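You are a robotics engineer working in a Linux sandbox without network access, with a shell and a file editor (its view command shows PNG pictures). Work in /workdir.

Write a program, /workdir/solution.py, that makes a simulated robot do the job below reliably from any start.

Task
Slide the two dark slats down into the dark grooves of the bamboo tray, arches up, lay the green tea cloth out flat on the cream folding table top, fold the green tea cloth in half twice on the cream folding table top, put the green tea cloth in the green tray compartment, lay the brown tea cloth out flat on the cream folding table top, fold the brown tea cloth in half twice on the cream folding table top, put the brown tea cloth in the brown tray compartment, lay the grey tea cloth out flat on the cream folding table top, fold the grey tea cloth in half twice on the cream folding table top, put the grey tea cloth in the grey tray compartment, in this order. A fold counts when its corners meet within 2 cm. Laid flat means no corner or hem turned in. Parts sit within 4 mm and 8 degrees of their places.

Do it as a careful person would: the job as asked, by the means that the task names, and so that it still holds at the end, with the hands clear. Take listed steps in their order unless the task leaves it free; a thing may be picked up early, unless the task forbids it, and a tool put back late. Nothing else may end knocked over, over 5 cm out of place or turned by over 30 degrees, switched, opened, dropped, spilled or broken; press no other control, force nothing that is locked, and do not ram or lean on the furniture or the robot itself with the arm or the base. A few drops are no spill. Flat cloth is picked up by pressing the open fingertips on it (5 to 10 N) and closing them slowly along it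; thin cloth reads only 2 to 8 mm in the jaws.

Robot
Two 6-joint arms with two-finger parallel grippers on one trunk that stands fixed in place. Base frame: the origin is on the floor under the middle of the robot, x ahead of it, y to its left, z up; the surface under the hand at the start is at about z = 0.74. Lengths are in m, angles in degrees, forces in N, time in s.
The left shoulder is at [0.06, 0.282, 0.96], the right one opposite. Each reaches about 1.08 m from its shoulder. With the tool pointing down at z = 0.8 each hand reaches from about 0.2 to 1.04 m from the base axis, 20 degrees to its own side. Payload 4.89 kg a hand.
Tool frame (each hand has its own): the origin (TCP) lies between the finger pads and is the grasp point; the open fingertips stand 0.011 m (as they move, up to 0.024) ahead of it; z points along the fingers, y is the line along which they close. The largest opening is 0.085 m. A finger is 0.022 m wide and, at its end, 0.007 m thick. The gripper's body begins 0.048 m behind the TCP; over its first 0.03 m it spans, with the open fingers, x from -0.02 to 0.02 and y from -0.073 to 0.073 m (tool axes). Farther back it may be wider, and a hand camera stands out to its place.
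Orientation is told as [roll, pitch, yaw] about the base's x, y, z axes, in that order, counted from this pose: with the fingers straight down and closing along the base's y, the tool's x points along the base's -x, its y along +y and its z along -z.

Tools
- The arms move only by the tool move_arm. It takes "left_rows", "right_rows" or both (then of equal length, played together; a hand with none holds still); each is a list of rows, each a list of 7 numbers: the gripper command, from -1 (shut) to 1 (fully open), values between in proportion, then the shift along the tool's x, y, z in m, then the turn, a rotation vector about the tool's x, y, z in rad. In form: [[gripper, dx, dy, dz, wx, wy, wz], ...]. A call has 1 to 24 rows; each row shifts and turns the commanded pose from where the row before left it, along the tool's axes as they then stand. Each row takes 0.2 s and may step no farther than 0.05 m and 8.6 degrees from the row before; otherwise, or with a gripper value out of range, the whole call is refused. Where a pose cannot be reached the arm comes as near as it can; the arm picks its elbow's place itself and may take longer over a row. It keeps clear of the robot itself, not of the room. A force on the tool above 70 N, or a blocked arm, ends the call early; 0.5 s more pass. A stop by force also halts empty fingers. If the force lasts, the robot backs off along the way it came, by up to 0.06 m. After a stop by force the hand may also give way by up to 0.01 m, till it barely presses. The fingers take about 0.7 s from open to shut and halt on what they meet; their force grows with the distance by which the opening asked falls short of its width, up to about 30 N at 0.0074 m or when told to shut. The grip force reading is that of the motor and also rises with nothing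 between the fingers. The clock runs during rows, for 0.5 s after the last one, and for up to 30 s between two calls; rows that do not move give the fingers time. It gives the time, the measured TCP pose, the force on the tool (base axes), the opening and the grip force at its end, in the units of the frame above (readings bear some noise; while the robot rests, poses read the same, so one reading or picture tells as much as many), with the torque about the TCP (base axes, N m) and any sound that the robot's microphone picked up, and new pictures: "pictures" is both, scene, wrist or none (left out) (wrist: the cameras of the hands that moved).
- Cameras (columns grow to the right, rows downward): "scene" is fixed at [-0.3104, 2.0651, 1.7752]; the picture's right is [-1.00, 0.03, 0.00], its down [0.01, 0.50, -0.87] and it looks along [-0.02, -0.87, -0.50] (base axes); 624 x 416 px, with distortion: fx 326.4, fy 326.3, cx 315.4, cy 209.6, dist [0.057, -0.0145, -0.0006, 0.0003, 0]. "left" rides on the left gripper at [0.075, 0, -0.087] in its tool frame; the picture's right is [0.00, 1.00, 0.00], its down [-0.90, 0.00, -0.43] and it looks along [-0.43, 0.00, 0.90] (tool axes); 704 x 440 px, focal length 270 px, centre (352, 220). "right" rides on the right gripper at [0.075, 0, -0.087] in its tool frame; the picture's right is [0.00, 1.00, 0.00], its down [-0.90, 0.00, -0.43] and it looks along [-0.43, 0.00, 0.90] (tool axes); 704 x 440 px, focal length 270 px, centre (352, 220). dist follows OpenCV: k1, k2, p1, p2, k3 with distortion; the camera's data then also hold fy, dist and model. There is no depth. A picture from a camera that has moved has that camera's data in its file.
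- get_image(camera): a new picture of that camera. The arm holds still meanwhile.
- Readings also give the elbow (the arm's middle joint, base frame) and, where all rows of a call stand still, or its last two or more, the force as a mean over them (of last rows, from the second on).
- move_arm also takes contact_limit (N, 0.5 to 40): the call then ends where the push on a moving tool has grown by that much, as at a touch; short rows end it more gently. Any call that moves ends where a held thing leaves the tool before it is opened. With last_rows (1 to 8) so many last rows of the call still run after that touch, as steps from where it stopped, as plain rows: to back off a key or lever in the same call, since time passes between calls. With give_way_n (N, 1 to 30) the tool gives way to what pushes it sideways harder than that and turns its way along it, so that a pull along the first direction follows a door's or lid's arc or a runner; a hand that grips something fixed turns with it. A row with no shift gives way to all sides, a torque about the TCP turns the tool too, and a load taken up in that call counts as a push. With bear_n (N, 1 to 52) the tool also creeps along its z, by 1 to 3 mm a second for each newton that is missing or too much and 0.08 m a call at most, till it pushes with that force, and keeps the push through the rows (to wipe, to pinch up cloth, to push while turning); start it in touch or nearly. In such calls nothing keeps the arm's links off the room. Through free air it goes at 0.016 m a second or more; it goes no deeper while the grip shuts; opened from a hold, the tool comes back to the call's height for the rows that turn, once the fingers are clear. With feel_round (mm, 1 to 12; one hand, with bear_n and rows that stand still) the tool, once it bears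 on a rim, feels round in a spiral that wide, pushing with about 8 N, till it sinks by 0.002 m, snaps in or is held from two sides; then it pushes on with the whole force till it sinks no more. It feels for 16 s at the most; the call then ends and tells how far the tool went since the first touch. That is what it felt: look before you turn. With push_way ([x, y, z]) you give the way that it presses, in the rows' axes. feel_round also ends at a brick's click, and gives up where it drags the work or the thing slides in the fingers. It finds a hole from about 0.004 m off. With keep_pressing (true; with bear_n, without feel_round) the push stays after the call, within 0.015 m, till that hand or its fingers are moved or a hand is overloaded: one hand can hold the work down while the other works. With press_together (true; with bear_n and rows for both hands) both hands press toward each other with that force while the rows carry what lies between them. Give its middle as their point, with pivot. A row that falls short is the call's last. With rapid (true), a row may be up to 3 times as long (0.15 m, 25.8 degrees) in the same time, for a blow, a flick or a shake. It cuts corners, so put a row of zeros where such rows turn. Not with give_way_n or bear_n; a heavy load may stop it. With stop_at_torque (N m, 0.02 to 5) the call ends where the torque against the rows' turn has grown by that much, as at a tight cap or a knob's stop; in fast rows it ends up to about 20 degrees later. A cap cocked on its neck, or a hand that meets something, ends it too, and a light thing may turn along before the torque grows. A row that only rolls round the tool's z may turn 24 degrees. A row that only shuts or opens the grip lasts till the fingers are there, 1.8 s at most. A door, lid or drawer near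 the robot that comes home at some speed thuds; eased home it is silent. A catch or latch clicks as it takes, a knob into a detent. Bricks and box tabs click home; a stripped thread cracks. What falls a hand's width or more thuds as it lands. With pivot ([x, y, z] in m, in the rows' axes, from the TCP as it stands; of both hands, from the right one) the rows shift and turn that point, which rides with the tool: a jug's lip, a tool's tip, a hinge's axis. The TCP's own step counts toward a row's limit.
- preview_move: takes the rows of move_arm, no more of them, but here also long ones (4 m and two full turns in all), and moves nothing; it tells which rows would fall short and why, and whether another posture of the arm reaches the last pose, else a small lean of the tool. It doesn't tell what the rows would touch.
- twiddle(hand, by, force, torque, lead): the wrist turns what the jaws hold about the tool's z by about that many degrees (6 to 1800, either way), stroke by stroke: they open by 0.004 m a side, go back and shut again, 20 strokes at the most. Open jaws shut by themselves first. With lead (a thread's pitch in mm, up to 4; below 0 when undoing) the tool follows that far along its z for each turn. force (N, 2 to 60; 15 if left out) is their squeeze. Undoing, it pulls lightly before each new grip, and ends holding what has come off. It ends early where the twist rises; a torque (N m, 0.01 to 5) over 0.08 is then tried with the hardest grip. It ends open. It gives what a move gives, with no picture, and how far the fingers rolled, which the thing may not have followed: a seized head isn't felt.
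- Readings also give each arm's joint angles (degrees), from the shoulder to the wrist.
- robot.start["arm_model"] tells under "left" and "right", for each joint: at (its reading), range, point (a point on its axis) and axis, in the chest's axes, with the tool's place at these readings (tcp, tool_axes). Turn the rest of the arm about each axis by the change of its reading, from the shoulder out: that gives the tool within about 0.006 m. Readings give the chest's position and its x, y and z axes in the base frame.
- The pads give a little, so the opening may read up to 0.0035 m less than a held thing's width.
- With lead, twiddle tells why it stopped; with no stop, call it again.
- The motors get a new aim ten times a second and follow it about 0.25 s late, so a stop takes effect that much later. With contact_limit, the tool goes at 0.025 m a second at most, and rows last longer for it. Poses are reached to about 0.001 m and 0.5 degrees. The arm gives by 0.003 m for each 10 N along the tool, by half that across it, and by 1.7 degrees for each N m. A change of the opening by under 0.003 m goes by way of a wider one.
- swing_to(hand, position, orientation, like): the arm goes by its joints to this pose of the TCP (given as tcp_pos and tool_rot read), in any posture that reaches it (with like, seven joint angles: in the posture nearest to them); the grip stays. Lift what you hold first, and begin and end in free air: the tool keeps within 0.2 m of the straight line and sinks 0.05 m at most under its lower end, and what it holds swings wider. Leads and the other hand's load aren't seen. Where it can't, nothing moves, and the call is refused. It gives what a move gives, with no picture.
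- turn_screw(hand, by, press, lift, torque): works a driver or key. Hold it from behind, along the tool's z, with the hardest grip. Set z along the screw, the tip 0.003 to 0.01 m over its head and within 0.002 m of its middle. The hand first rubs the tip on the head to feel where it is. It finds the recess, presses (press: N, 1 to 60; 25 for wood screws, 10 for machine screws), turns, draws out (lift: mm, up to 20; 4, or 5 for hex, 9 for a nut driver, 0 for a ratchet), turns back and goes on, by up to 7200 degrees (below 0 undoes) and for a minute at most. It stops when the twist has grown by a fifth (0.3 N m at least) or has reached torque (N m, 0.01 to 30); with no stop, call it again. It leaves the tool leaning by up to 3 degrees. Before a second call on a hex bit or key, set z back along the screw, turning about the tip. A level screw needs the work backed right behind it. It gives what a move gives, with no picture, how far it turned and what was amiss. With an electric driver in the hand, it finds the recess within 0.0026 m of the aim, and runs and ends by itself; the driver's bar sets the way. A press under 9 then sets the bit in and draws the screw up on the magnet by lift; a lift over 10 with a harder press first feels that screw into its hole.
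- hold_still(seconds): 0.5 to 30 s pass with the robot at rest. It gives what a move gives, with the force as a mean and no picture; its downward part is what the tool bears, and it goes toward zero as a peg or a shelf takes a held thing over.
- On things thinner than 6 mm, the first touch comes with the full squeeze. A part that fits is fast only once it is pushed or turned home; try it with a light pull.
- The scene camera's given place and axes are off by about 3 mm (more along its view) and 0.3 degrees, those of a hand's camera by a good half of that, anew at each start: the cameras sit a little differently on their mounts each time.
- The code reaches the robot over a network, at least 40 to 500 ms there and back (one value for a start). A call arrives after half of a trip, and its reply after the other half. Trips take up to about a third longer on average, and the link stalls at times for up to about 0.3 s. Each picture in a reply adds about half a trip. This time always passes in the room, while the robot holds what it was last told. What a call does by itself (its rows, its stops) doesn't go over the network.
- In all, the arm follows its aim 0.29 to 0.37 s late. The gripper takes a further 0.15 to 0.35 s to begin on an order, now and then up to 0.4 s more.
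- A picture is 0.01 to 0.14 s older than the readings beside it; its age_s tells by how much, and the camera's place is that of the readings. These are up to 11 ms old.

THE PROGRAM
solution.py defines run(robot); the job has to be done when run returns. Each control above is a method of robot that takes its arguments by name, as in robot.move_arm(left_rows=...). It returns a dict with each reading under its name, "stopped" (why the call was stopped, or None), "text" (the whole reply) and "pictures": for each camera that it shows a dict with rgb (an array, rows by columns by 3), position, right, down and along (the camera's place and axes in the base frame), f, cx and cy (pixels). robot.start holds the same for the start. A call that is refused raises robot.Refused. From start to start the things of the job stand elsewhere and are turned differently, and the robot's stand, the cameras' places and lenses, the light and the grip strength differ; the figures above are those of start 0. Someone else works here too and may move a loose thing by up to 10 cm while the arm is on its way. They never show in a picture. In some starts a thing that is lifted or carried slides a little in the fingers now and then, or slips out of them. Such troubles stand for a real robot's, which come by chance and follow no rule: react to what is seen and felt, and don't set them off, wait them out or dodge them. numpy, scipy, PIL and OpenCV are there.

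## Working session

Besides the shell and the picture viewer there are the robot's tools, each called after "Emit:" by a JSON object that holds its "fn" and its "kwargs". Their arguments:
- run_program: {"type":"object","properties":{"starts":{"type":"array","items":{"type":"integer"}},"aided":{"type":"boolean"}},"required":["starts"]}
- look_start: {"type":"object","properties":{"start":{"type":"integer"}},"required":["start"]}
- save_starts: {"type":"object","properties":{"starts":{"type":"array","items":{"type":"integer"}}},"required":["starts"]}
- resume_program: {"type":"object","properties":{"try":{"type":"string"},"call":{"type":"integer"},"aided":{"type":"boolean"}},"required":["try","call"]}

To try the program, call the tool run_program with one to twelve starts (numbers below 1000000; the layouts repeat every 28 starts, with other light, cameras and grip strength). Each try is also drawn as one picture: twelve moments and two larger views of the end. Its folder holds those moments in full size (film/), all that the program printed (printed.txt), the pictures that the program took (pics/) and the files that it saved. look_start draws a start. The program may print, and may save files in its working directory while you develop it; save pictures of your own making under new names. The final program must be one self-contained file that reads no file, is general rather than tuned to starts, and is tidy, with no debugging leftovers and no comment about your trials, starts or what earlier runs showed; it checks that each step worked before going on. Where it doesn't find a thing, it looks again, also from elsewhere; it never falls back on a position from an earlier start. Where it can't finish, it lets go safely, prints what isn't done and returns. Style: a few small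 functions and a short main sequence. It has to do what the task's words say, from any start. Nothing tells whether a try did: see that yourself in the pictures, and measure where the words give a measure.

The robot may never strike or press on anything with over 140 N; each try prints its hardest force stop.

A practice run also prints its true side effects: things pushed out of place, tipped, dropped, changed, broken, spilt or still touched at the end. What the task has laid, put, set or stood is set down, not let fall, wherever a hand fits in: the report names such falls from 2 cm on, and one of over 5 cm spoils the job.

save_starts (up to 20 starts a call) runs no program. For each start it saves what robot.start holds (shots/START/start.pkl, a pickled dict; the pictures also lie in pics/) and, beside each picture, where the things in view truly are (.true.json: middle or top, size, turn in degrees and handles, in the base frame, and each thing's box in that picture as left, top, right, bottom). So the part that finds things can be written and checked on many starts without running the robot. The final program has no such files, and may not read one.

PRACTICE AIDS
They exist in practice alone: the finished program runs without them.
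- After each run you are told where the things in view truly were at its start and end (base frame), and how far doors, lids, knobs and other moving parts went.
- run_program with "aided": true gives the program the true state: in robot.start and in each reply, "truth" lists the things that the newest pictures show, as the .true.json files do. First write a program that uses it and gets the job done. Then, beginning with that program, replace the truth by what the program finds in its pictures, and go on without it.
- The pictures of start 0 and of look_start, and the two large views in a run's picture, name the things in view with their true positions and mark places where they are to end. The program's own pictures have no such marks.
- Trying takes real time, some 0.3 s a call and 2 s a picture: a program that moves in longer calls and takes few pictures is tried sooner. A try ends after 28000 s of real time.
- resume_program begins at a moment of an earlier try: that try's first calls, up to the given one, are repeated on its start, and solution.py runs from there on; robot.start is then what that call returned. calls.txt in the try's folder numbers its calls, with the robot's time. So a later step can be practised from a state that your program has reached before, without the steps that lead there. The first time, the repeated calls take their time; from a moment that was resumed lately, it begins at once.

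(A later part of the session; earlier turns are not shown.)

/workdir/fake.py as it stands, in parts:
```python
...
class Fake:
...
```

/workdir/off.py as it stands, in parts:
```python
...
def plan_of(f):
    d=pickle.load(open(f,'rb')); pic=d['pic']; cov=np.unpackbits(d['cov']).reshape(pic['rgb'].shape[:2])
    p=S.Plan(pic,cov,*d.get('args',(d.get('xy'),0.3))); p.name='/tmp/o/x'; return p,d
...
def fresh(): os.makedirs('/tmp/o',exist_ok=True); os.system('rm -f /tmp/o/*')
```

View /workdir/v/b.jpg

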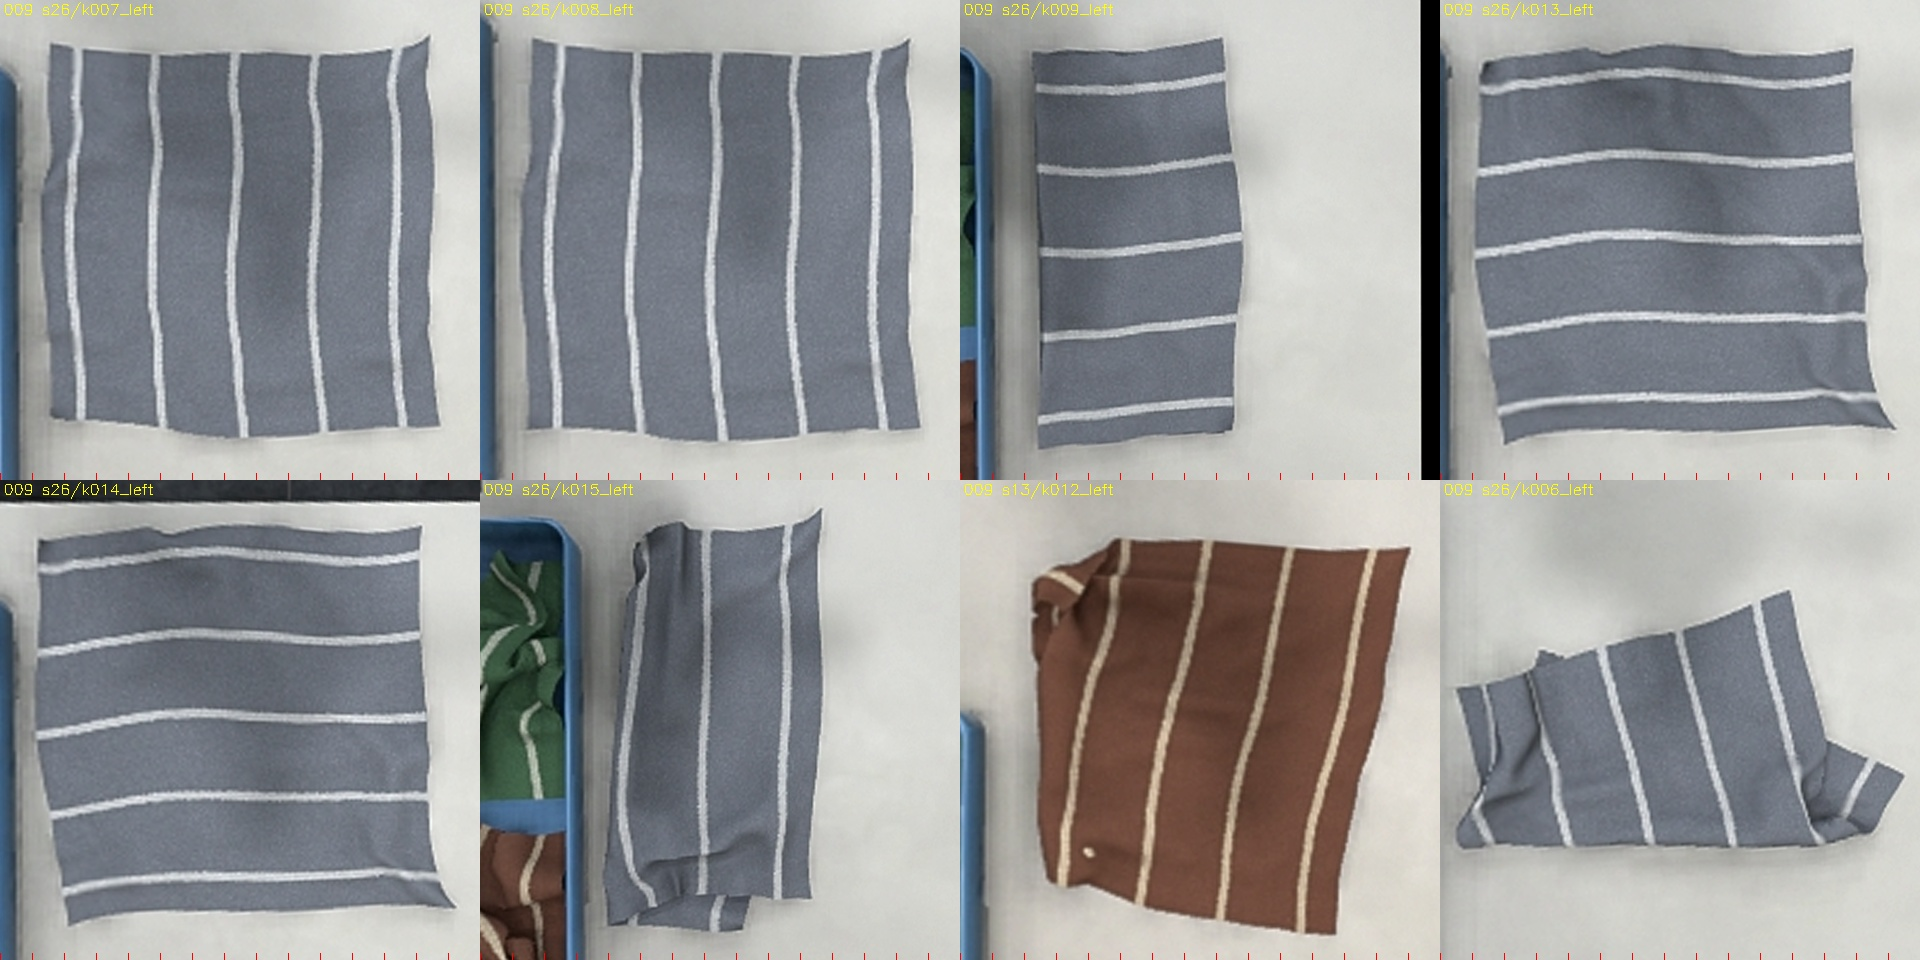

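View /workdir/v/a.jpg

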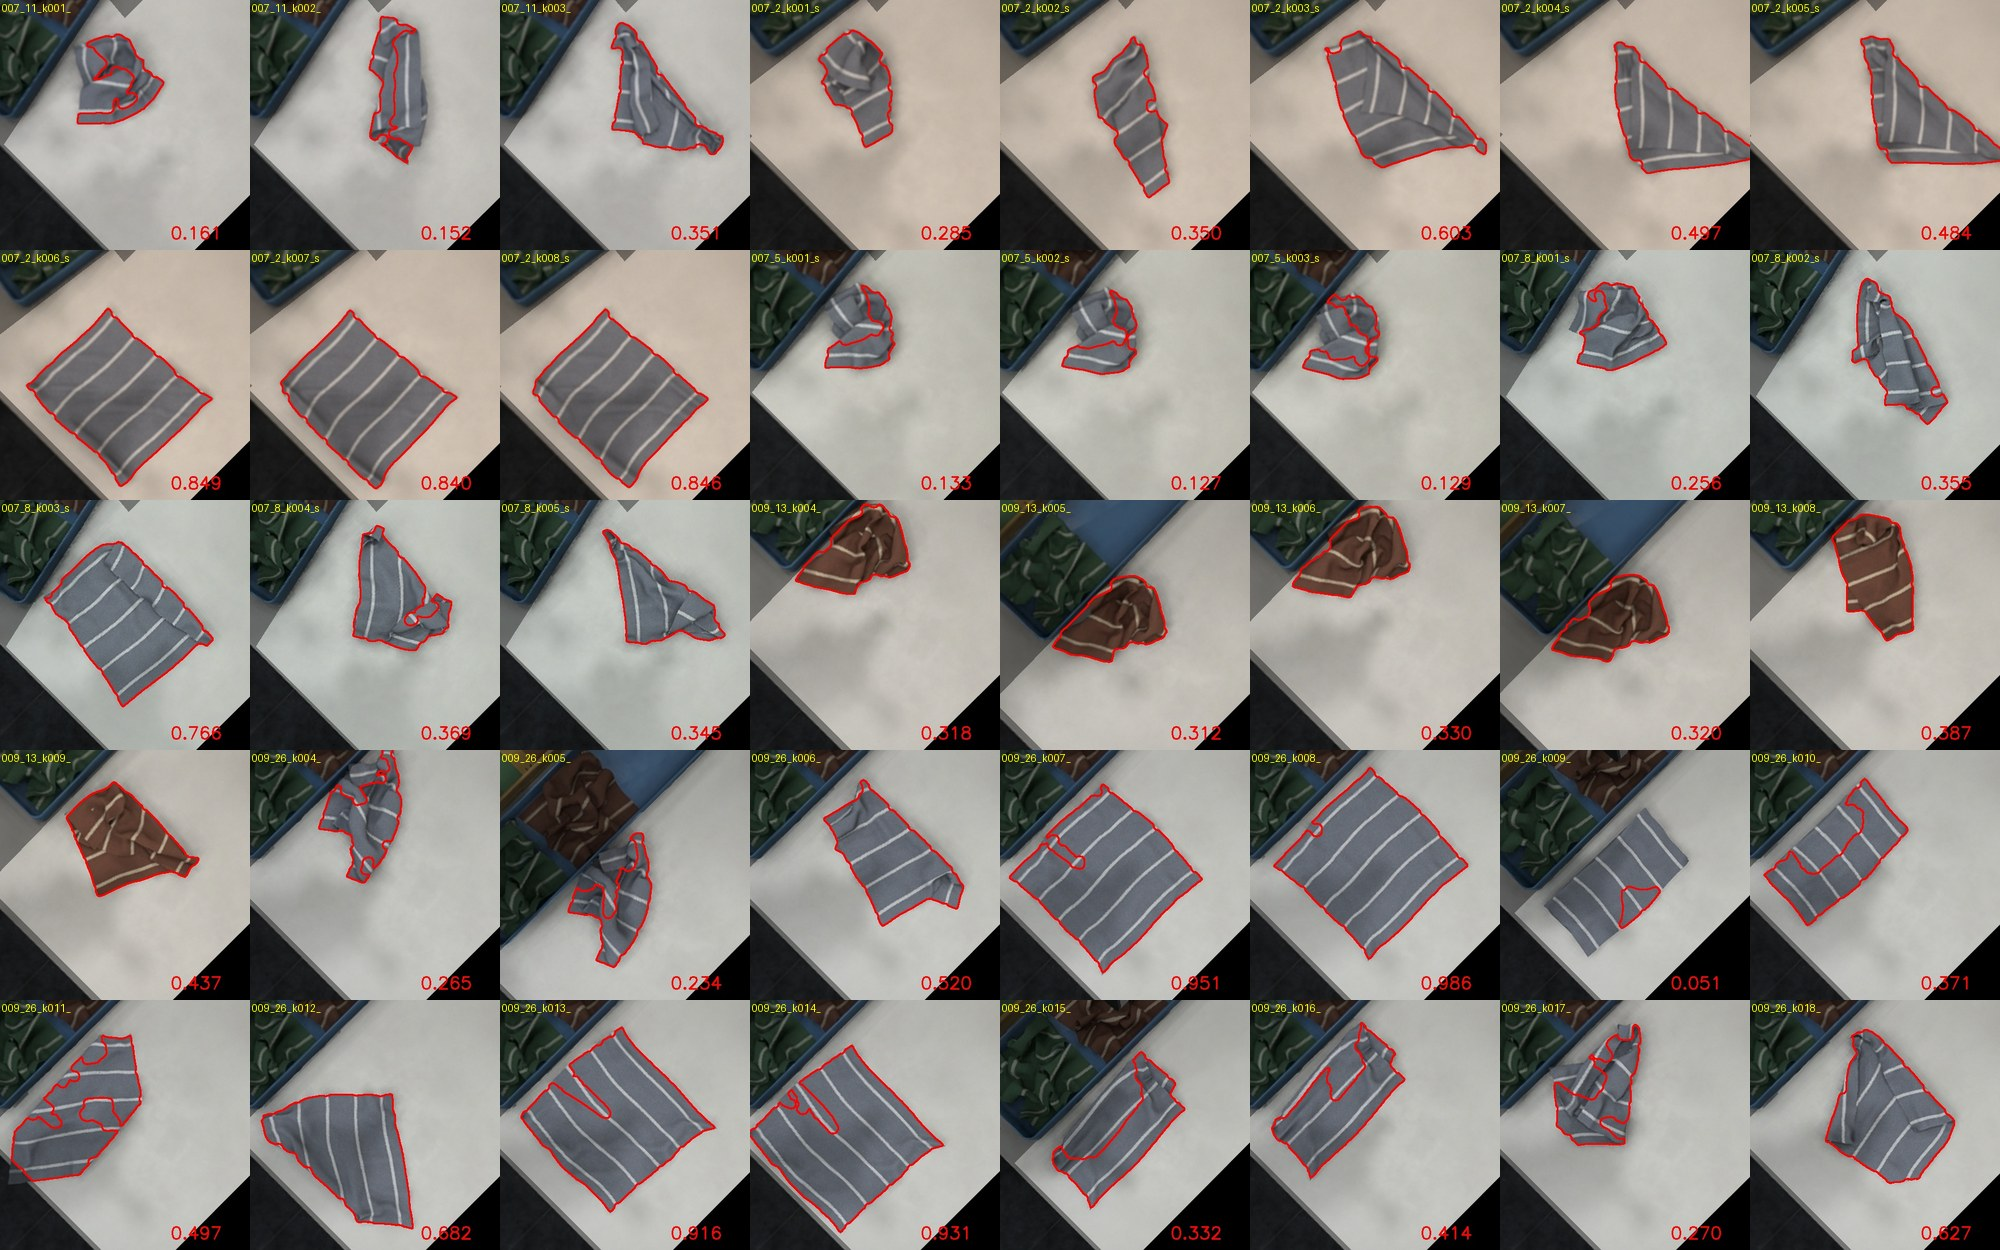

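```bash
cd /workdir; cat > /tmp/g.py <<'E'
import sys; sys.path.insert(0,'/workdir')
from off import *
fresh(); ims=[]
for f in ['009_start26/k009_left','009_start26/k015_left','009_start26/k005_left','007_start2/k003_see','007_start5/k001_see','007_start11/k002_see','007_start8/k004_see']:
    p,d=plan_of(f'/workdir/runs/{f}.pkl')
    blue=cv2.GaussianBlur(p.hue[...,1]-p.hue[...,0],(0,0),1.0)
    col=[np.clip(p.dark/1.0,0,1),np.clip(blue/0.3,0,1)]
    ims.append(np.vstack([cv2.applyColorMap((c[60:460,100:500]*255).astype(np.uint8),cv2.COLORMAP_TURBO) for c in col]))
im=np.hstack(ims); cv2.imwrite('/workdir/v/a.jpg',cv2.resize(im,None,fx=0.7,fy=0.7,interpolation=cv2.INTER_AREA))
E
python3 /tmp/g.py
```

```text
(no output)
```

View /workdir/v/a.jpg

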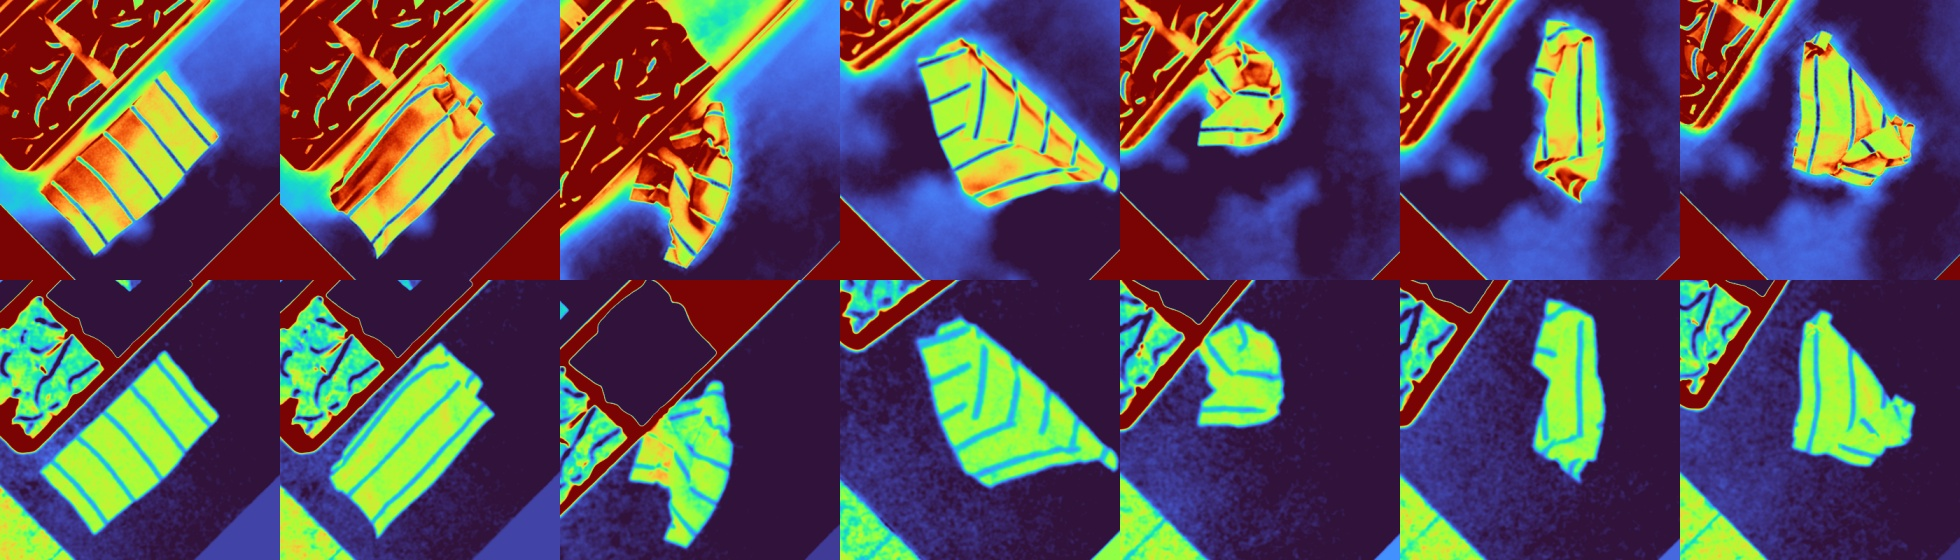

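```bash
cd /workdir; cat > /tmp/g.py <<'E'
import sys; sys.path.insert(0,'/workdir')
from off import *
import fake
for s in (0,3,5,8,10,11,14,18):
    f=sorted(glob.glob(f'/workdir/runs/009_start{s}/k*.pkl'))[0]; p,d=plan_of(f); T=fake.Fake(s).start['truth']; out=[]
    for n in ('green tea cloth','brown tea cloth','grey tea cloth','brown tray compartment'):
        x=[t for t in T if t['name']==n][0]; c=np.array(x.get('centre',x.get('top'))[:2]); m=(np.linalg.norm(p.xy-c,axis=2)<0.035)&p.seen
        out.append(np.r_[np.median(p.hue[m],0),np.median(p.dark[m])].round(2))
    b=p.seen&(p.hue[...,1]-p.hue[...,0]>0.35)&(p.dark<2); out+= [np.percentile(p.hue[b&m2],50,axis=0).round(2) for m2 in (p.dark<0.7,p.dark>0.9)]
    y=p.seen&(p.hue[...,1]<-0.3)&(p.hue[...,0]>0)&(p.hue[...,0]<0.3); out.append(np.r_[np.median(p.hue[y],0),np.median(p.dark[y])].round(2))
    print(s,*out)
E
python3 /tmp/g.py
```

```text
0 [-0.35 -0.25  1.22] [ 0.36 -0.16  1.3 ] [-0.05  0.1   1.03] [ 0.39 -0.18  0.9 ] [-0.24  0.23] [-0.44  0.3 ] [ 0.2  -0.46  0.78]
3 [-0.36 -0.26  1.19] [ 0.37 -0.17  1.28] [-0.05  0.1   1.06] [ 0.4  -0.2   0.89] [-0.25  0.24] [-0.45  0.31] [ 0.2  -0.48  0.71]
5 [-0.36 -0.26  1.13] [ 0.37 -0.17  1.27] [-0.05  0.1   0.99] [ 0.4  -0.19  0.73] [-0.23  0.23] [-0.47  0.3 ] [ 0.2  -0.47  0.62]
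8 [-0.36 -0.25  1.13] [ 0.36 -0.17  1.3 ] [-0.05  0.11  0.94] [ 0.39 -0.2   0.8 ] [-0.23  0.23] [-0.48  0.31] [ 0.2  -0.47  0.7 ]
10 [-0.38 -0.25  1.32] [ 0.36 -0.15  1.31] [-0.06  0.11  0.94] [ 0.4  -0.2   0.87] [-0.23  0.24] [-0.48  0.32] [ 0.2  -0.47  0.68]
11 [-0.36 -0.25  1.11] [ 0.37 -0.16  1.25] [-0.05  0.11  0.92] [ 0.39 -0.19  0.81] [-0.23  0.24] [-0.46  0.31] [ 0.2  -0.47  0.75]
14 [-0.37 -0.27  1.3 ] [ 0.37 -0.18  1.28] [-0.05  0.1   0.93] [ 0.4  -0.2   0.92] [-0.23  0.23] [-0.45  0.3 ] [ 0.2  -0.47  0.72]
18 [-0.37 -0.25  1.24] [ 0.35 -0.16  1.28] [-0.05  0.11  0.94] [ 0.39 -0.2   0.88] [-0.23  0.23] [-0.45  0.3 ] [ 0.2  -0.47  0.66]
```

```bash
cd /workdir; ls; cat build.sh; wc -l dev/*.py; cat dev/p0_motion.py
```

```text
__pycache__
build.sh
dev
fake.py
faketest.py
ks.py
off.py
pics
reach.py
runs
seq.py
sheet.py
shots
solution.py
start0
summ.py
v
zoom.py
#!/bin/bash
# build.sh tail.py : debug build
cat dev/p[0-9]*.py dev/dbg.py "$@" > solution.py && python3 -m py_compile solution.py
   50 dev/dbg.py
   28 dev/e1.py
   40 dev/e2.py
   23 dev/e3.py
  140 dev/e4.py
   56 dev/e5.py
   67 dev/e6.py
   11 dev/e7.py
   96 dev/lib0.py
  215 dev/old_p4.py
  198 dev/p0_motion.py
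  125 dev/p1_view.py
   69 dev/p2_scene.py
   85 dev/p3_clothsee.py
  316 dev/p4_cloth.py
   54 dev/p5_fold.py
 1573 total
from itertools import product

import cv2
import numpy as np
from scipy import ndimage, optimize
from scipy.spatial.transform import Rotation

TABLE_Z = 0.74
UP = np.array([0., 0., 1.])
SHOULDER = {'left': np.array([0.06, 0.42, 0.96]), 'right': np.array([0.06, -0.42, 0.96])}
HAND_DOWN = np.diag([-1., 1., -1.])
TIP = 0.024                         # shut fingertips ahead of the TCP
OPEN = 0.085
ARM_SPAN = 0.805                    # shoulder to wrist, short of a straight elbow


class Trouble(Exception):
    """A step cannot be finished."""


# ---------------------------------------------------------------- geometry
# A pose is [x, y, z, yaw, lean x, lean y]: the place of the shut fingertips, the turn
# of the hand about the vertical and the lean of the fingers from it, in degrees.

def heading(degrees):
    return np.array([np.cos(np.radians(degrees)), np.sin(np.radians(degrees))])


def bearing(v):
    return np.degrees(np.arctan2(v[1], v[0]))


def wrap(degrees, period=360):
    return (degrees + period / 2) % period - period / 2


def unit(v):
    return v / max(np.linalg.norm(v), 1e-9)


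def dist(a, b):
    return np.linalg.norm(np.asarray(a)[:2] - np.asarray(b)[:2])


def pose(xy, height, yaw, lean=(0, 0)):
    return np.array([xy[0], xy[1], TABLE_Z + height, yaw, lean[0], lean[1]], float)


def raised(p, by):
    return p + [0, 0, by, 0, 0, 0]


def axes(p):
    lean, turn = (cv2.Rodrigues(np.radians(v))[0] for v in ([p[5], -p[4], 0.], [0., 0., p[3]]))
    return lean @ turn @ HAND_DOWN


def tcp(p):
    return p[:3] - TIP * axes(p)[:, 2]


def wrist(hand, p):
    """The direction of the arm's plane, and the place of the wrist's first joint."""
    z = axes(p)[:, 2]
    middle = p[:3] - (0.242 + TIP) * z
    way = middle - SHOULDER[hand]
    offset = np.degrees(np.arcsin(min(1, 0.134 / np.hypot(*way[:2]))))
    azimuth = bearing(way) + (offset if hand == 'left' else -offset)
    out = np.append(heading(azimuth), 0)
    return azimuth, middle - 0.1 * unit(out * -z[2] + UP * (z @ out))


def arm_plane(hand, p):
    """The direction of the arm's plane, and the wrist's distance from the shoulder in it."""
    azimuth, joint = wrist(hand, p)
    joint = joint - SHOULDER[hand]
    return azimuth, np.hypot(joint[:2] @ heading(azimuth), joint[2])


def balls(hand, p, gap):
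    """Middles and radii of balls that cover the hand, its camera and its wrist."""
    finger = [(gap / 2 + 0.003, -0.012, 0.012), (gap / 2 + 0.005, -0.032, 0.014), (gap / 2 + 0.012, -0.055, 0.02),
              (0.04, -0.09, 0.03)]
    local = np.array([(0, side * y, z, radius) for side in (1, -1) for y, z, radius in finger]
                     + [(0.075, 0, -0.115, 0.038), (0, 0, -0.13, 0.05), (0, 0, -0.19, 0.05), (0, 0, -0.26, 0.055)])
    return np.vstack([p[:3] + local[:, :3] @ axes(p).T, wrist(hand, p)[1]]), np.append(local[:, 3], 0.055)


def room_between(poses, gap):
    (a, ra), (b, rb) = (balls(hand, poses[hand], gap) for hand in SHOULDER)
    return (np.linalg.norm(a[:, None] - b, axis=2) - ra[:, None] - rb).min()


def reaches(hand, p):
    azimuth, span = arm_plane(hand, p)
    return span <= ARM_SPAN + 1e-3 and abs(p[3] - azimuth) < 172


def in_reach(hand, p):
    """The pose with the fingers leaning outward as far as the arm needs to get there."""
    p = np.array(p, float)
    out = unit(p[:2] - SHOULDER[hand][:2])
    while arm_plane(hand, p)[1] > ARM_SPAN:
        if p[4:] @ out < (45 if p[2] < TABLE_Z + 0.05 else 55):
            p[4:] += out
        else:
            p[:2] -= 0.002 * out
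    azimuth = arm_plane(hand, p)[0]
    p[3] = np.clip(p[3], azimuth - 171, azimuth + 171)
    return p


# ---------------------------------------------------------------- arms

class Arms:
    """Turns poses into rows of move_arm and keeps the newest readings."""

    def __init__(self, robot):
        self.robot, self.reply = robot, robot.start
        self.aim = {hand: np.zeros(6) for hand in SHOULDER}
        self.aim = {hand: self.where(hand) for hand in SHOULDER}
        self.gap = {hand: self.width(hand) if self.width(hand) > 0.012 else 0. for hand in SHOULDER}
        self.calls = 0  #dbg

    def where(self, hand):
        turn = Rotation.from_euler('xyz', self.reply[hand + '_tool_rot'], degrees=True)
        z = -turn.apply(UP)
        lean = unit(z[:2]) * np.degrees(np.arccos(np.clip(-z[2], -1, 1)))
        yaw = (Rotation.from_rotvec([-lean[1], lean[0], 0], degrees=True) * turn).as_rotvec(degrees=True)[2]
        yaw = self.aim[hand][3] + wrap(yaw - self.aim[hand][3])
        return np.r_[self.reply[hand + '_tcp_pos'] + TIP * z, yaw, lean]

    def force(self, hand):
        return np.array(self.reply[hand + '_ft_force'])

    def width(self, hand):
        return self.reply[hand + '_width']

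    def picture(self, hand):
        self.calls += 1  #dbg
        return self.robot.get_image(camera=hand)['pictures'][hand]

    def play(self, paths, gaps=None, **options):
        """Runs one pose a row for each hand; gaps are the openings, one or one a row. False if stopped."""
        count = len(next(iter(paths.values())))
        gaps = {hand: np.broadcast_to((gaps or {}).get(hand, self.gap[hand]), count) for hand in paths}
        for first in range(0, count, 24):
            rows = {}
            for hand, path in paths.items():
                rows[hand + '_rows'] = []
                for p, gap in zip(path[first:first + 24], gaps[hand][first:]):
                    was = axes(self.aim[hand]).T
                    row = np.r_[np.clip(2 * gap / OPEN - 1, -1, 1), was @ (tcp(p) - tcp(self.aim[hand])),
                                Rotation.from_matrix(was @ axes(p)).as_rotvec()]
                    rows[hand + '_rows'].append(row.tolist())
                    self.aim[hand], self.gap[hand] = np.array(p), gap
            t0, s0 = time.time(), self.reply['time_s']  #dbg
            self.reply = self.robot.move_arm(**rows, **options)
            log_call(self, paths, rows, t0, s0)  #dbg
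            for hand in paths:
                off = np.linalg.norm(self.where(hand)[:3] - self.aim[hand][:3])
                free = np.linalg.norm(self.force(hand)) < 2.5
                if self.reply['stopped'] or 'bear_n' in options or off > (0.002 if free else 0.012):
                    self.aim[hand] = self.where(hand)
            if self.reply['stopped']:
                return False
        return True

    def move(self, ways, gaps=None, step=0.045, turn=8., **options):
        """Takes each hand through its list of poses, both in step."""
        paths = {hand: [self.aim[hand]] for hand in ways}
        for goals in zip(*ways.values()):
            ends = {hand: (paths[hand][-1], in_reach(hand, goal)) for hand, goal in zip(ways, goals)}
            count = max(int(max(np.linalg.norm(tcp(b) - tcp(a)) / step, np.linalg.norm(b[3:] - a[3:]) / turn)) + 1
                        for a, b in ends.values())
            for hand, (a, b) in ends.items():
                paths[hand] += [in_reach(hand, a + (b - a) * k / count) for k in range(1, count + 1)]
        limit = (0.14, 24) if options.get('rapid') else (0.048, 8.3)
        rows = {hand: [] for hand in ways}
        for k in range(1, len(next(iter(paths.values())))):
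            parts = max(int(max(np.linalg.norm(tcp(p[k]) - tcp(p[k - 1])) / limit[0],
                                np.linalg.norm(p[k][3:] - p[k - 1][3:]) / limit[1])) + 1 for p in paths.values())
            for hand, p in paths.items():
                rows[hand] += list(np.linspace(p[k - 1], p[k], parts + 1)[1:])
        return self.play(rows, gaps, **options)

    def travel(self, goals, gaps=None, clear=0.11):
        """Brings empty hands to their poses, over everything that stands on the table."""
        ways = {}
        for hand, goal in goals.items():
            here = self.aim[hand]
            ways[hand] = [raised(p, max(0, TABLE_Z + clear - p[2])) for p in (here, goal)]
        if any(self.aim[hand][2] < TABLE_Z + clear - 0.005 for hand in goals):
            self.move({hand: way[:1] for hand, way in ways.items()})
        return self.move({hand: way[1:] for hand, way in ways.items()}, gaps, step=0.07, turn=17, rapid=True)

    def grip(self, hands, gap):
        self.play({hand: [self.aim[hand]] for hand in hands}, {hand: gap for hand in hands})
```

```bash
cd /workdir; cat dev/p1_view.py dev/p2_scene.py dev/p3_clothsee.py
```

```text
# ---------------------------------------------------------------- pictures

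CAMERA_PLACE = np.array([0.075, 0, -0.087])
OWN_FINGERS = np.array([[0, 440], [0, 385], [70, 335], [165, 322], [190, 305], [226, 248], [266, 248], [266, 300],
                        [240, 365], [250, 400], [280, 372], [424, 372], [454, 400], [464, 365], [438, 300],
                        [438, 248], [478, 248], [514, 305], [539, 322], [634, 335], [704, 385], [704, 440]])

TINTS = {'cream': (0, 0), 'green': (-0.7, -0.45), 'brown': (0.5, -0.25), 'grey': (-0.05, 0.15), 'blue': (-0.55, 0.4),
         'bamboo': (0.25, -0.8)}    # red and blue against green, as logarithms, with the table top as white


def project(pic, points):
    rel = points - pic['position']
    depth = np.maximum(rel @ pic['along'], 1e-3)
    return np.stack([pic['cx'] + pic['f'] * (rel @ pic['right']) / depth,
                     pic['cy'] + pic['f'] * (rel @ pic['down']) / depth], -1) - 0.5


def viewpoint(hand, xy, height, yaw, tilt=-10):
    """The pose from which the camera, that high, has xy in the middle of the picture's free part."""
    p = pose((0, 0), 0, yaw, tilt * heading(yaw))
    camera = np.append(xy - height * np.tan(np.radians(tilt + 10)) * heading(yaw), TABLE_Z + height)
    p[:3] = camera - axes(p) @ (CAMERA_PLACE - TIP * UP)
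    while arm_plane(hand, p)[1] > ARM_SPAN:
        p[:2] -= 0.005 * unit(p[:2] - SHOULDER[hand][:2])
    return p


def hidden(pic, arms, hand):
    """The pixels that the hand's own open fingers and the other hand cover."""
    mask = cv2.fillPoly(np.zeros(pic['rgb'].shape[:2], np.uint8), [OWN_FINGERS], 1)
    other = 'left' if hand == 'right' else 'right'
    p, half = arms.where(other), arms.width(other) / 2
    blocks = [((-0.014, 0.014), (-half - 0.012, half + 0.012), (-0.04, 0.002)),
              ((-0.022, 0.022), (-0.075, 0.075), (-0.11, -0.045)),
              ((-0.06, 0.06), (-0.07, 0.07), (-0.34, -0.11)),
              ((0.03, 0.105), (-0.03, 0.03), (-0.16, -0.095))]
    for block in blocks:
        corners = p[:3] + np.stack(np.meshgrid(*block), -1).reshape(-1, 3) @ axes(p).T
        corners = corners[(corners - pic['position']) @ pic['along'] > 0.02]
        if len(corners) > 2:
            cv2.fillConvexPoly(mask, cv2.convexHull(project(pic, corners).astype(np.int32)), 1)
    return mask


class Plan:
    """A picture redrawn as a map of a level plane, with the base's x to the right and y downward."""

    def __init__(self, pic, covered, centre, half, height=0.002, cell=0.001):
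        self.origin, self.cell = np.asarray(centre)[:2] - half, cell
        steps = np.arange(int(2 * half / cell)) * cell
        self.xy = self.origin + np.stack(np.meshgrid(steps, steps), -1)
        pixels = project(pic, np.dstack([self.xy, np.full(self.xy.shape[:2], TABLE_Z + height)])).astype(np.float32)
        self.rgb = cv2.remap(np.asarray(pic['rgb'], np.float32), pixels, None, cv2.INTER_LINEAR)
        self.seen = cv2.remap(1 - covered, pixels, None, cv2.INTER_NEAREST) > 0
        light = np.log(cv2.GaussianBlur(self.rgb, (0, 0), 0.7) + 3)
        level = light.mean(2)
        shade = light - np.median(light[self.seen & (level >= np.percentile(level[self.seen], 80))], 0)
        self.dark, self.hue = -shade.mean(2), shade[..., ::2] - shade[..., 1:2]
        self.colourful = np.linalg.norm(shade + self.dark[..., None], axis=2)

    def tint(self, name):
        """The cells whose colour is nearer to that one than to the others."""
        nearest = np.argmin([np.linalg.norm(self.hue - np.float32(tint), axis=2) for tint in TINTS.values()], 0)
        return self.seen & (nearest == list(TINTS).index(name))

    def at(self, layer, xy):
        cells = (np.asarray(xy) - self.origin) / self.cell
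        return ndimage.map_coordinates(layer, [cells[..., 1].ravel(), cells[..., 0].ravel()],
                                       order=1).reshape(cells.shape[:-1])

    def outline(self, mask):
        contours = cv2.findContours(mask.astype(np.uint8), cv2.RETR_EXTERNAL, cv2.CHAIN_APPROX_NONE)[0]
        return self.origin + max(contours, key=cv2.contourArea)[:, 0] * self.cell


class Box:
    """A level rectangle: its middle, the bearing of its first side and its two sizes."""

    def __init__(self, centre, angle, size):
        self.centre, self.angle, self.size = np.array(centre[:2], float), angle, np.array(size, float)
        self.axes = np.array([heading(angle), heading(angle + 90)])

    def place(self, first, second):
        return self.centre + np.multiply.outer(first, self.axes[0]) + np.multiply.outer(second, self.axes[1])

    def local(self, xy):
        return (xy - self.centre) @ self.axes.T

    def holds(self, xy, margin=0.):
        return np.all(np.abs(self.local(xy)) < self.size / 2 + margin, -1)


def box_round(points, angle):
    """The smallest box round the points, with its first side within 45 degrees of the angle."""
    angle += wrap(cv2.minAreaRect((points * 1000).astype(np.float32))[2] - angle, 90)
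    frame = Box((0, 0), angle, (0, 0))
    low, high = frame.local(points).min(0), frame.local(points).max(0)
    return Box(frame.place(*(low + high) / 2), angle, high - low)


def disc(radius):
    return cv2.getStructuringElement(cv2.MORPH_ELLIPSE, (2 * radius + 1, 2 * radius + 1))


def largest(mask):
    labels, count = ndimage.label(mask)
    return labels == 1 + np.argmax(np.bincount(labels.ravel())[1:]) if count else mask > 0


def blob(mask, bridge, speck=1):
    """The largest patch of the mask, with specks left out and gaps bridged, by radii in cells."""
    mask = cv2.morphologyEx(mask.astype(np.uint8), cv2.MORPH_OPEN, disc(speck))
    return largest(cv2.morphologyEx(mask, cv2.MORPH_CLOSE, disc(bridge)))


def look(arms, hand, xy, height, yaw, half, level=0.002, cell=0.001, others=None):
    """The plan round xy, at that level over the table, from a camera that high."""
    arms.travel({hand: viewpoint(hand, xy, height, yaw), **(others or {})}, {hand: OPEN})
    pic = arms.picture(hand)
    plan = Plan(pic, hidden(pic, arms, hand), xy, half, level, cell)
    plan.name = keep(hand, pic=pic, cov=np.packbits(hidden(pic, arms, hand)), args=(xy, half, level, cell))  #dbg
    return plan


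# ---------------------------------------------------------------- the basket

BASKET = (0.155, 0.52)


def find_basket(arms, scene, xy):
    """Looks at the basket from above, and again from over its middle if it lies elsewhere."""
    for _ in range(3):
        plan = look(arms, 'left', xy, 0.46, scene.table.angle - 180, 0.36, RIM, 0.0015)
        blue = blob(plan.tint('blue') & scene.table.holds(plan.xy, 0.03), 25)
        if blue.any():
            basket = box_round(plan.outline(blue), scene.table.angle)
            log('basket', basket.centre, basket.angle, basket.size)  #dbg
            if np.allclose(basket.size, BASKET, atol=0.02) and dist(basket.centre, xy) < 0.06:
                return basket
            xy = basket.centre
    raise Trouble('the basket is not to be seen')


def slide_basket(arms, scene, goal):
    """Takes the basket by its outer wall and slides it over the table to that box."""
    grips = [pose(box.place(BASKET[0] / 2 - 0.002, 0.02), RIM - 0.018, box.angle - 90) for box in (scene.basket, goal)]
    arms.travel({'left': grips[0]}, {'left': 0.022})
    arms.move({'left': [raised(grips[0], 0.03), grips[0]]}, step=0.03)
    arms.grip(['left'], 0)
    arms.move({'left': grips[1:]}, step=0.012, turn=2)
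    arms.grip(['left'], 0.022)
    scene.basket = find_basket(arms, scene, goal.centre)


def make_room(arms, scene):
    """Slides the basket up to the tray, so that both hands reach the table beside it, and picks the place to work."""
    tray, table = scene.tray, scene.table
    goal = Box(tray.place((tray.size[0] + BASKET[0]) / 2 + 0.02, tray.local(scene.basket.centre)[1]), tray.angle, BASKET)
    for _ in range(2):
        if max(tray.local(scene.basket.place(0, end))[0] for end in (-0.05, 0.25)) > tray.local(goal.centre)[0] + 0.02:
            slide_basket(arms, scene, goal)
    front = table.size[1] / 2 - 0.055
    wall = table.local(scene.basket.place(BASKET[0] / 2, np.linspace(-0.26, 0.26, 27)))
    edge = wall[wall[:, 1] > front - SIDE - 0.04, 0].max()
    scene.spot = Box(table.place(edge + 0.03 + SIDE / 2, front - SIDE / 2), table.angle, (SIDE, SIDE))
    scene.park = {'left': pose(scene.spot.place(0.17, 0.17), 0.25, table.angle - 180),
                  'right': pose(scene.spot.place(-0.3, -0.05), 0.13, table.angle)}


def find_heap(arms, scene, colour, xy, height):
    plan = look(arms, 'right', xy, height, scene.table.angle, 0.33, 0.02, 0.0015, {'left': scene.park['left']})
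    heap = blob(plan.tint(colour) & scene.basket.holds(plan.xy, -0.004), 6, 2)
    log('heap', heap.sum() * plan.cell ** 2, plan.xy[heap].mean(0))  #dbg
    if heap.sum() * plan.cell ** 2 > 0.003:
        depth = cv2.GaussianBlur(cv2.distanceTransform(heap.astype(np.uint8), cv2.DIST_L2, 5), (0, 0), 12)
        return plan.xy.reshape(-1, 2)[np.argmax(depth)]


def fetch(arms, scene, colour):
    """Takes the cloth out of the basket and draws it out on the table."""
    for retry in range(4):
        xy = find_heap(arms, scene, colour, scene.basket.centre, 0.42)
        if xy is None:
            continue
        goal = in_reach('right', pose(xy, 0.012 - 0.002 * retry, scene.basket.angle))
        arms.travel({'right': goal}, {'right': 0.05})
        arms.move({'right': [goal]}, step=0.03)
        arms.grip(['right'], 0)
        if holding(arms, ['right']):
            return drag(arms, scene, 'right', 0.2)
    raise Trouble(f'the {colour} cloth does not come out of the basket')


# ---------------------------------------------------------------- seeing cloth

SIDE = 0.24                         # of a tea cloth
STRIPE = 0.0165                     # from a hem to the stripe along it


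class Tip:
    """A point of a cloth's outline; score tells how much it looks like a corner of the cloth itself."""

    def __init__(self, index, xy, inward, angle, score=0.):
        self.index, self.xy, self.inward, self.angle, self.score = index, xy, inward, angle, score
        self.trust = score


class Cloth:
    """What one picture shows of the cloth that lies on the free part of the table."""

    def __init__(self, plan, free):
        self.plan, self.free = plan, free & plan.seen
        self.free &= cv2.dilate(blob(plan.tint('blue'), 12).astype(np.uint8), disc(5)) == 0
        even = (ndimage.gaussian_gradient_magnitude(plan.dark, 1.2) < 0.035) & (plan.colourful < 0.2) & self.free
        table = ndimage.binary_propagation(ndimage.binary_erosion(even & (plan.dark < 0.3), iterations=4), mask=even)
        nearest = tuple(ndimage.distance_transform_edt(~table, return_distances=False, return_indices=True))
        dyed = (plan.dark - plan.dark[nearest] + plan.colourful > 0.33) & self.free
        self.mask = ndimage.binary_fill_holes(blob(dyed, 7, 2))
        self.area = self.mask.sum() * plan.cell ** 2
        self.outline = plan.outline(self.mask) if self.area > 0.002 else None
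        self.depth = cv2.distanceTransform(self.mask.astype(np.uint8), cv2.DIST_L2, 5) * plan.cell
        if self.outline is not None:
            ridges = cv2.morphologyEx(-plan.dark, cv2.MORPH_TOPHAT, disc(7))
            self.stripes = np.clip(ridges / np.percentile(ridges[self.mask], 95) * 2 - 0.4, 0, 1)

    def corner_fit(self, xy, inward):
        """How well the picture of a corner, with its stripe, fits near that place and bearing."""
        run = np.arange(0.006, 0.043, 0.004)
        beside = lambda *offsets: np.array([[(a, b) for a in run] for b in offsets])
        edges = [np.concatenate([beside(b), beside(b)[..., ::-1]]) for b in (0.004, -0.004)]
        shifts = np.stack(np.meshgrid(*[np.arange(-0.004, 0.0041, 0.002)] * 2), -1).reshape(-1, 1, 1, 2)
        best = (0, inward)
        for handed, turn, spread in product((1, -1), range(-15, 16, 5), (39, 45, 51)):
            frame = np.array([heading(inward + turn - spread * handed), heading(inward + turn + spread * handed)])
            read = lambda layer, lines: self.plan.at(layer, xy + shifts + lines @ frame)
            inside, outside = (read(self.depth, lines).clip(0, 0.001).mean((1, 2)) * 1000 for lines in edges)
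            stripe = read(self.stripes, beside(STRIPE - 0.002, STRIPE + 0.002)).max(1).mean(1)
            plain = 1 - read(self.stripes, beside(0.006, STRIPE + 0.011, STRIPE + 0.02)).mean((1, 2))
            best = max(best, ((inside ** 3 * (1 - outside) ** 2 * stripe ** 2 * plain ** 3).max(), inward + turn))
        return best

    def point(self, index):
        back, ahead = (self.outline[(index + k) % len(self.outline)] - self.outline[index] for k in (-18, 18))
        angle = (bearing(ahead) - bearing(back)) % 360
        return Tip(index, self.outline[index], bearing(back) + angle / 2, angle)

    def sharp_points(self):
        points = [self.point(k) for k in range(len(self.outline))]
        angles = np.array([point.angle + 1e-6 * point.index for point in points])
        tips = [points[k] for k in np.flatnonzero(angles == ndimage.minimum_filter1d(angles, 31, mode='wrap'))
                if angles[k] < 135]
        for tip in tips:
            tip.score, tip.inward = self.corner_fit(tip.xy, tip.inward)
            tip.trust = tip.score
        return tips

    def corners(self, angle):
        """The box round the cloth, and the points of the outline that lie farthest into its corners, in turn."""
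        box = box_round(self.outline, angle)
        return box, [self.point(np.argmax(self.outline @ heading(box.angle + turn))) for turn in (135, 45, -45, -135)]

    def arc(self, a, b):
        """The shorter stretch of the outline between two of its points."""
        low, high = sorted((a.index, b.index))
        return min(self.outline[low:high + 1], np.vstack([self.outline[high:], self.outline[:low + 1]]), key=len)

    def bow(self, a, b):
        """How far the outline strays from the straight line between two of its points."""
        return np.abs((self.arc(a, b) - a.xy) @ heading(bearing(b.xy - a.xy) + 90)).max()

    def pinch_place(self, xy, across, gap, inset):
        """The place nearest to xy at which both open fingertips, closing along across, stand on cloth."""
        places = xy + np.stack(np.meshgrid(*[np.arange(-0.05, 0.051, 0.0015)] * 2), -1).reshape(-1, 2)
        reach = (gap / 2 + 0.0035) * heading(across)
        depth = np.minimum(*(self.plan.at(self.depth, places + side * reach) for side in (1, -1)))
        return places[np.argmin(np.linalg.norm(places - xy, axis=1) + 20 * np.maximum(0, inset - depth))]
```

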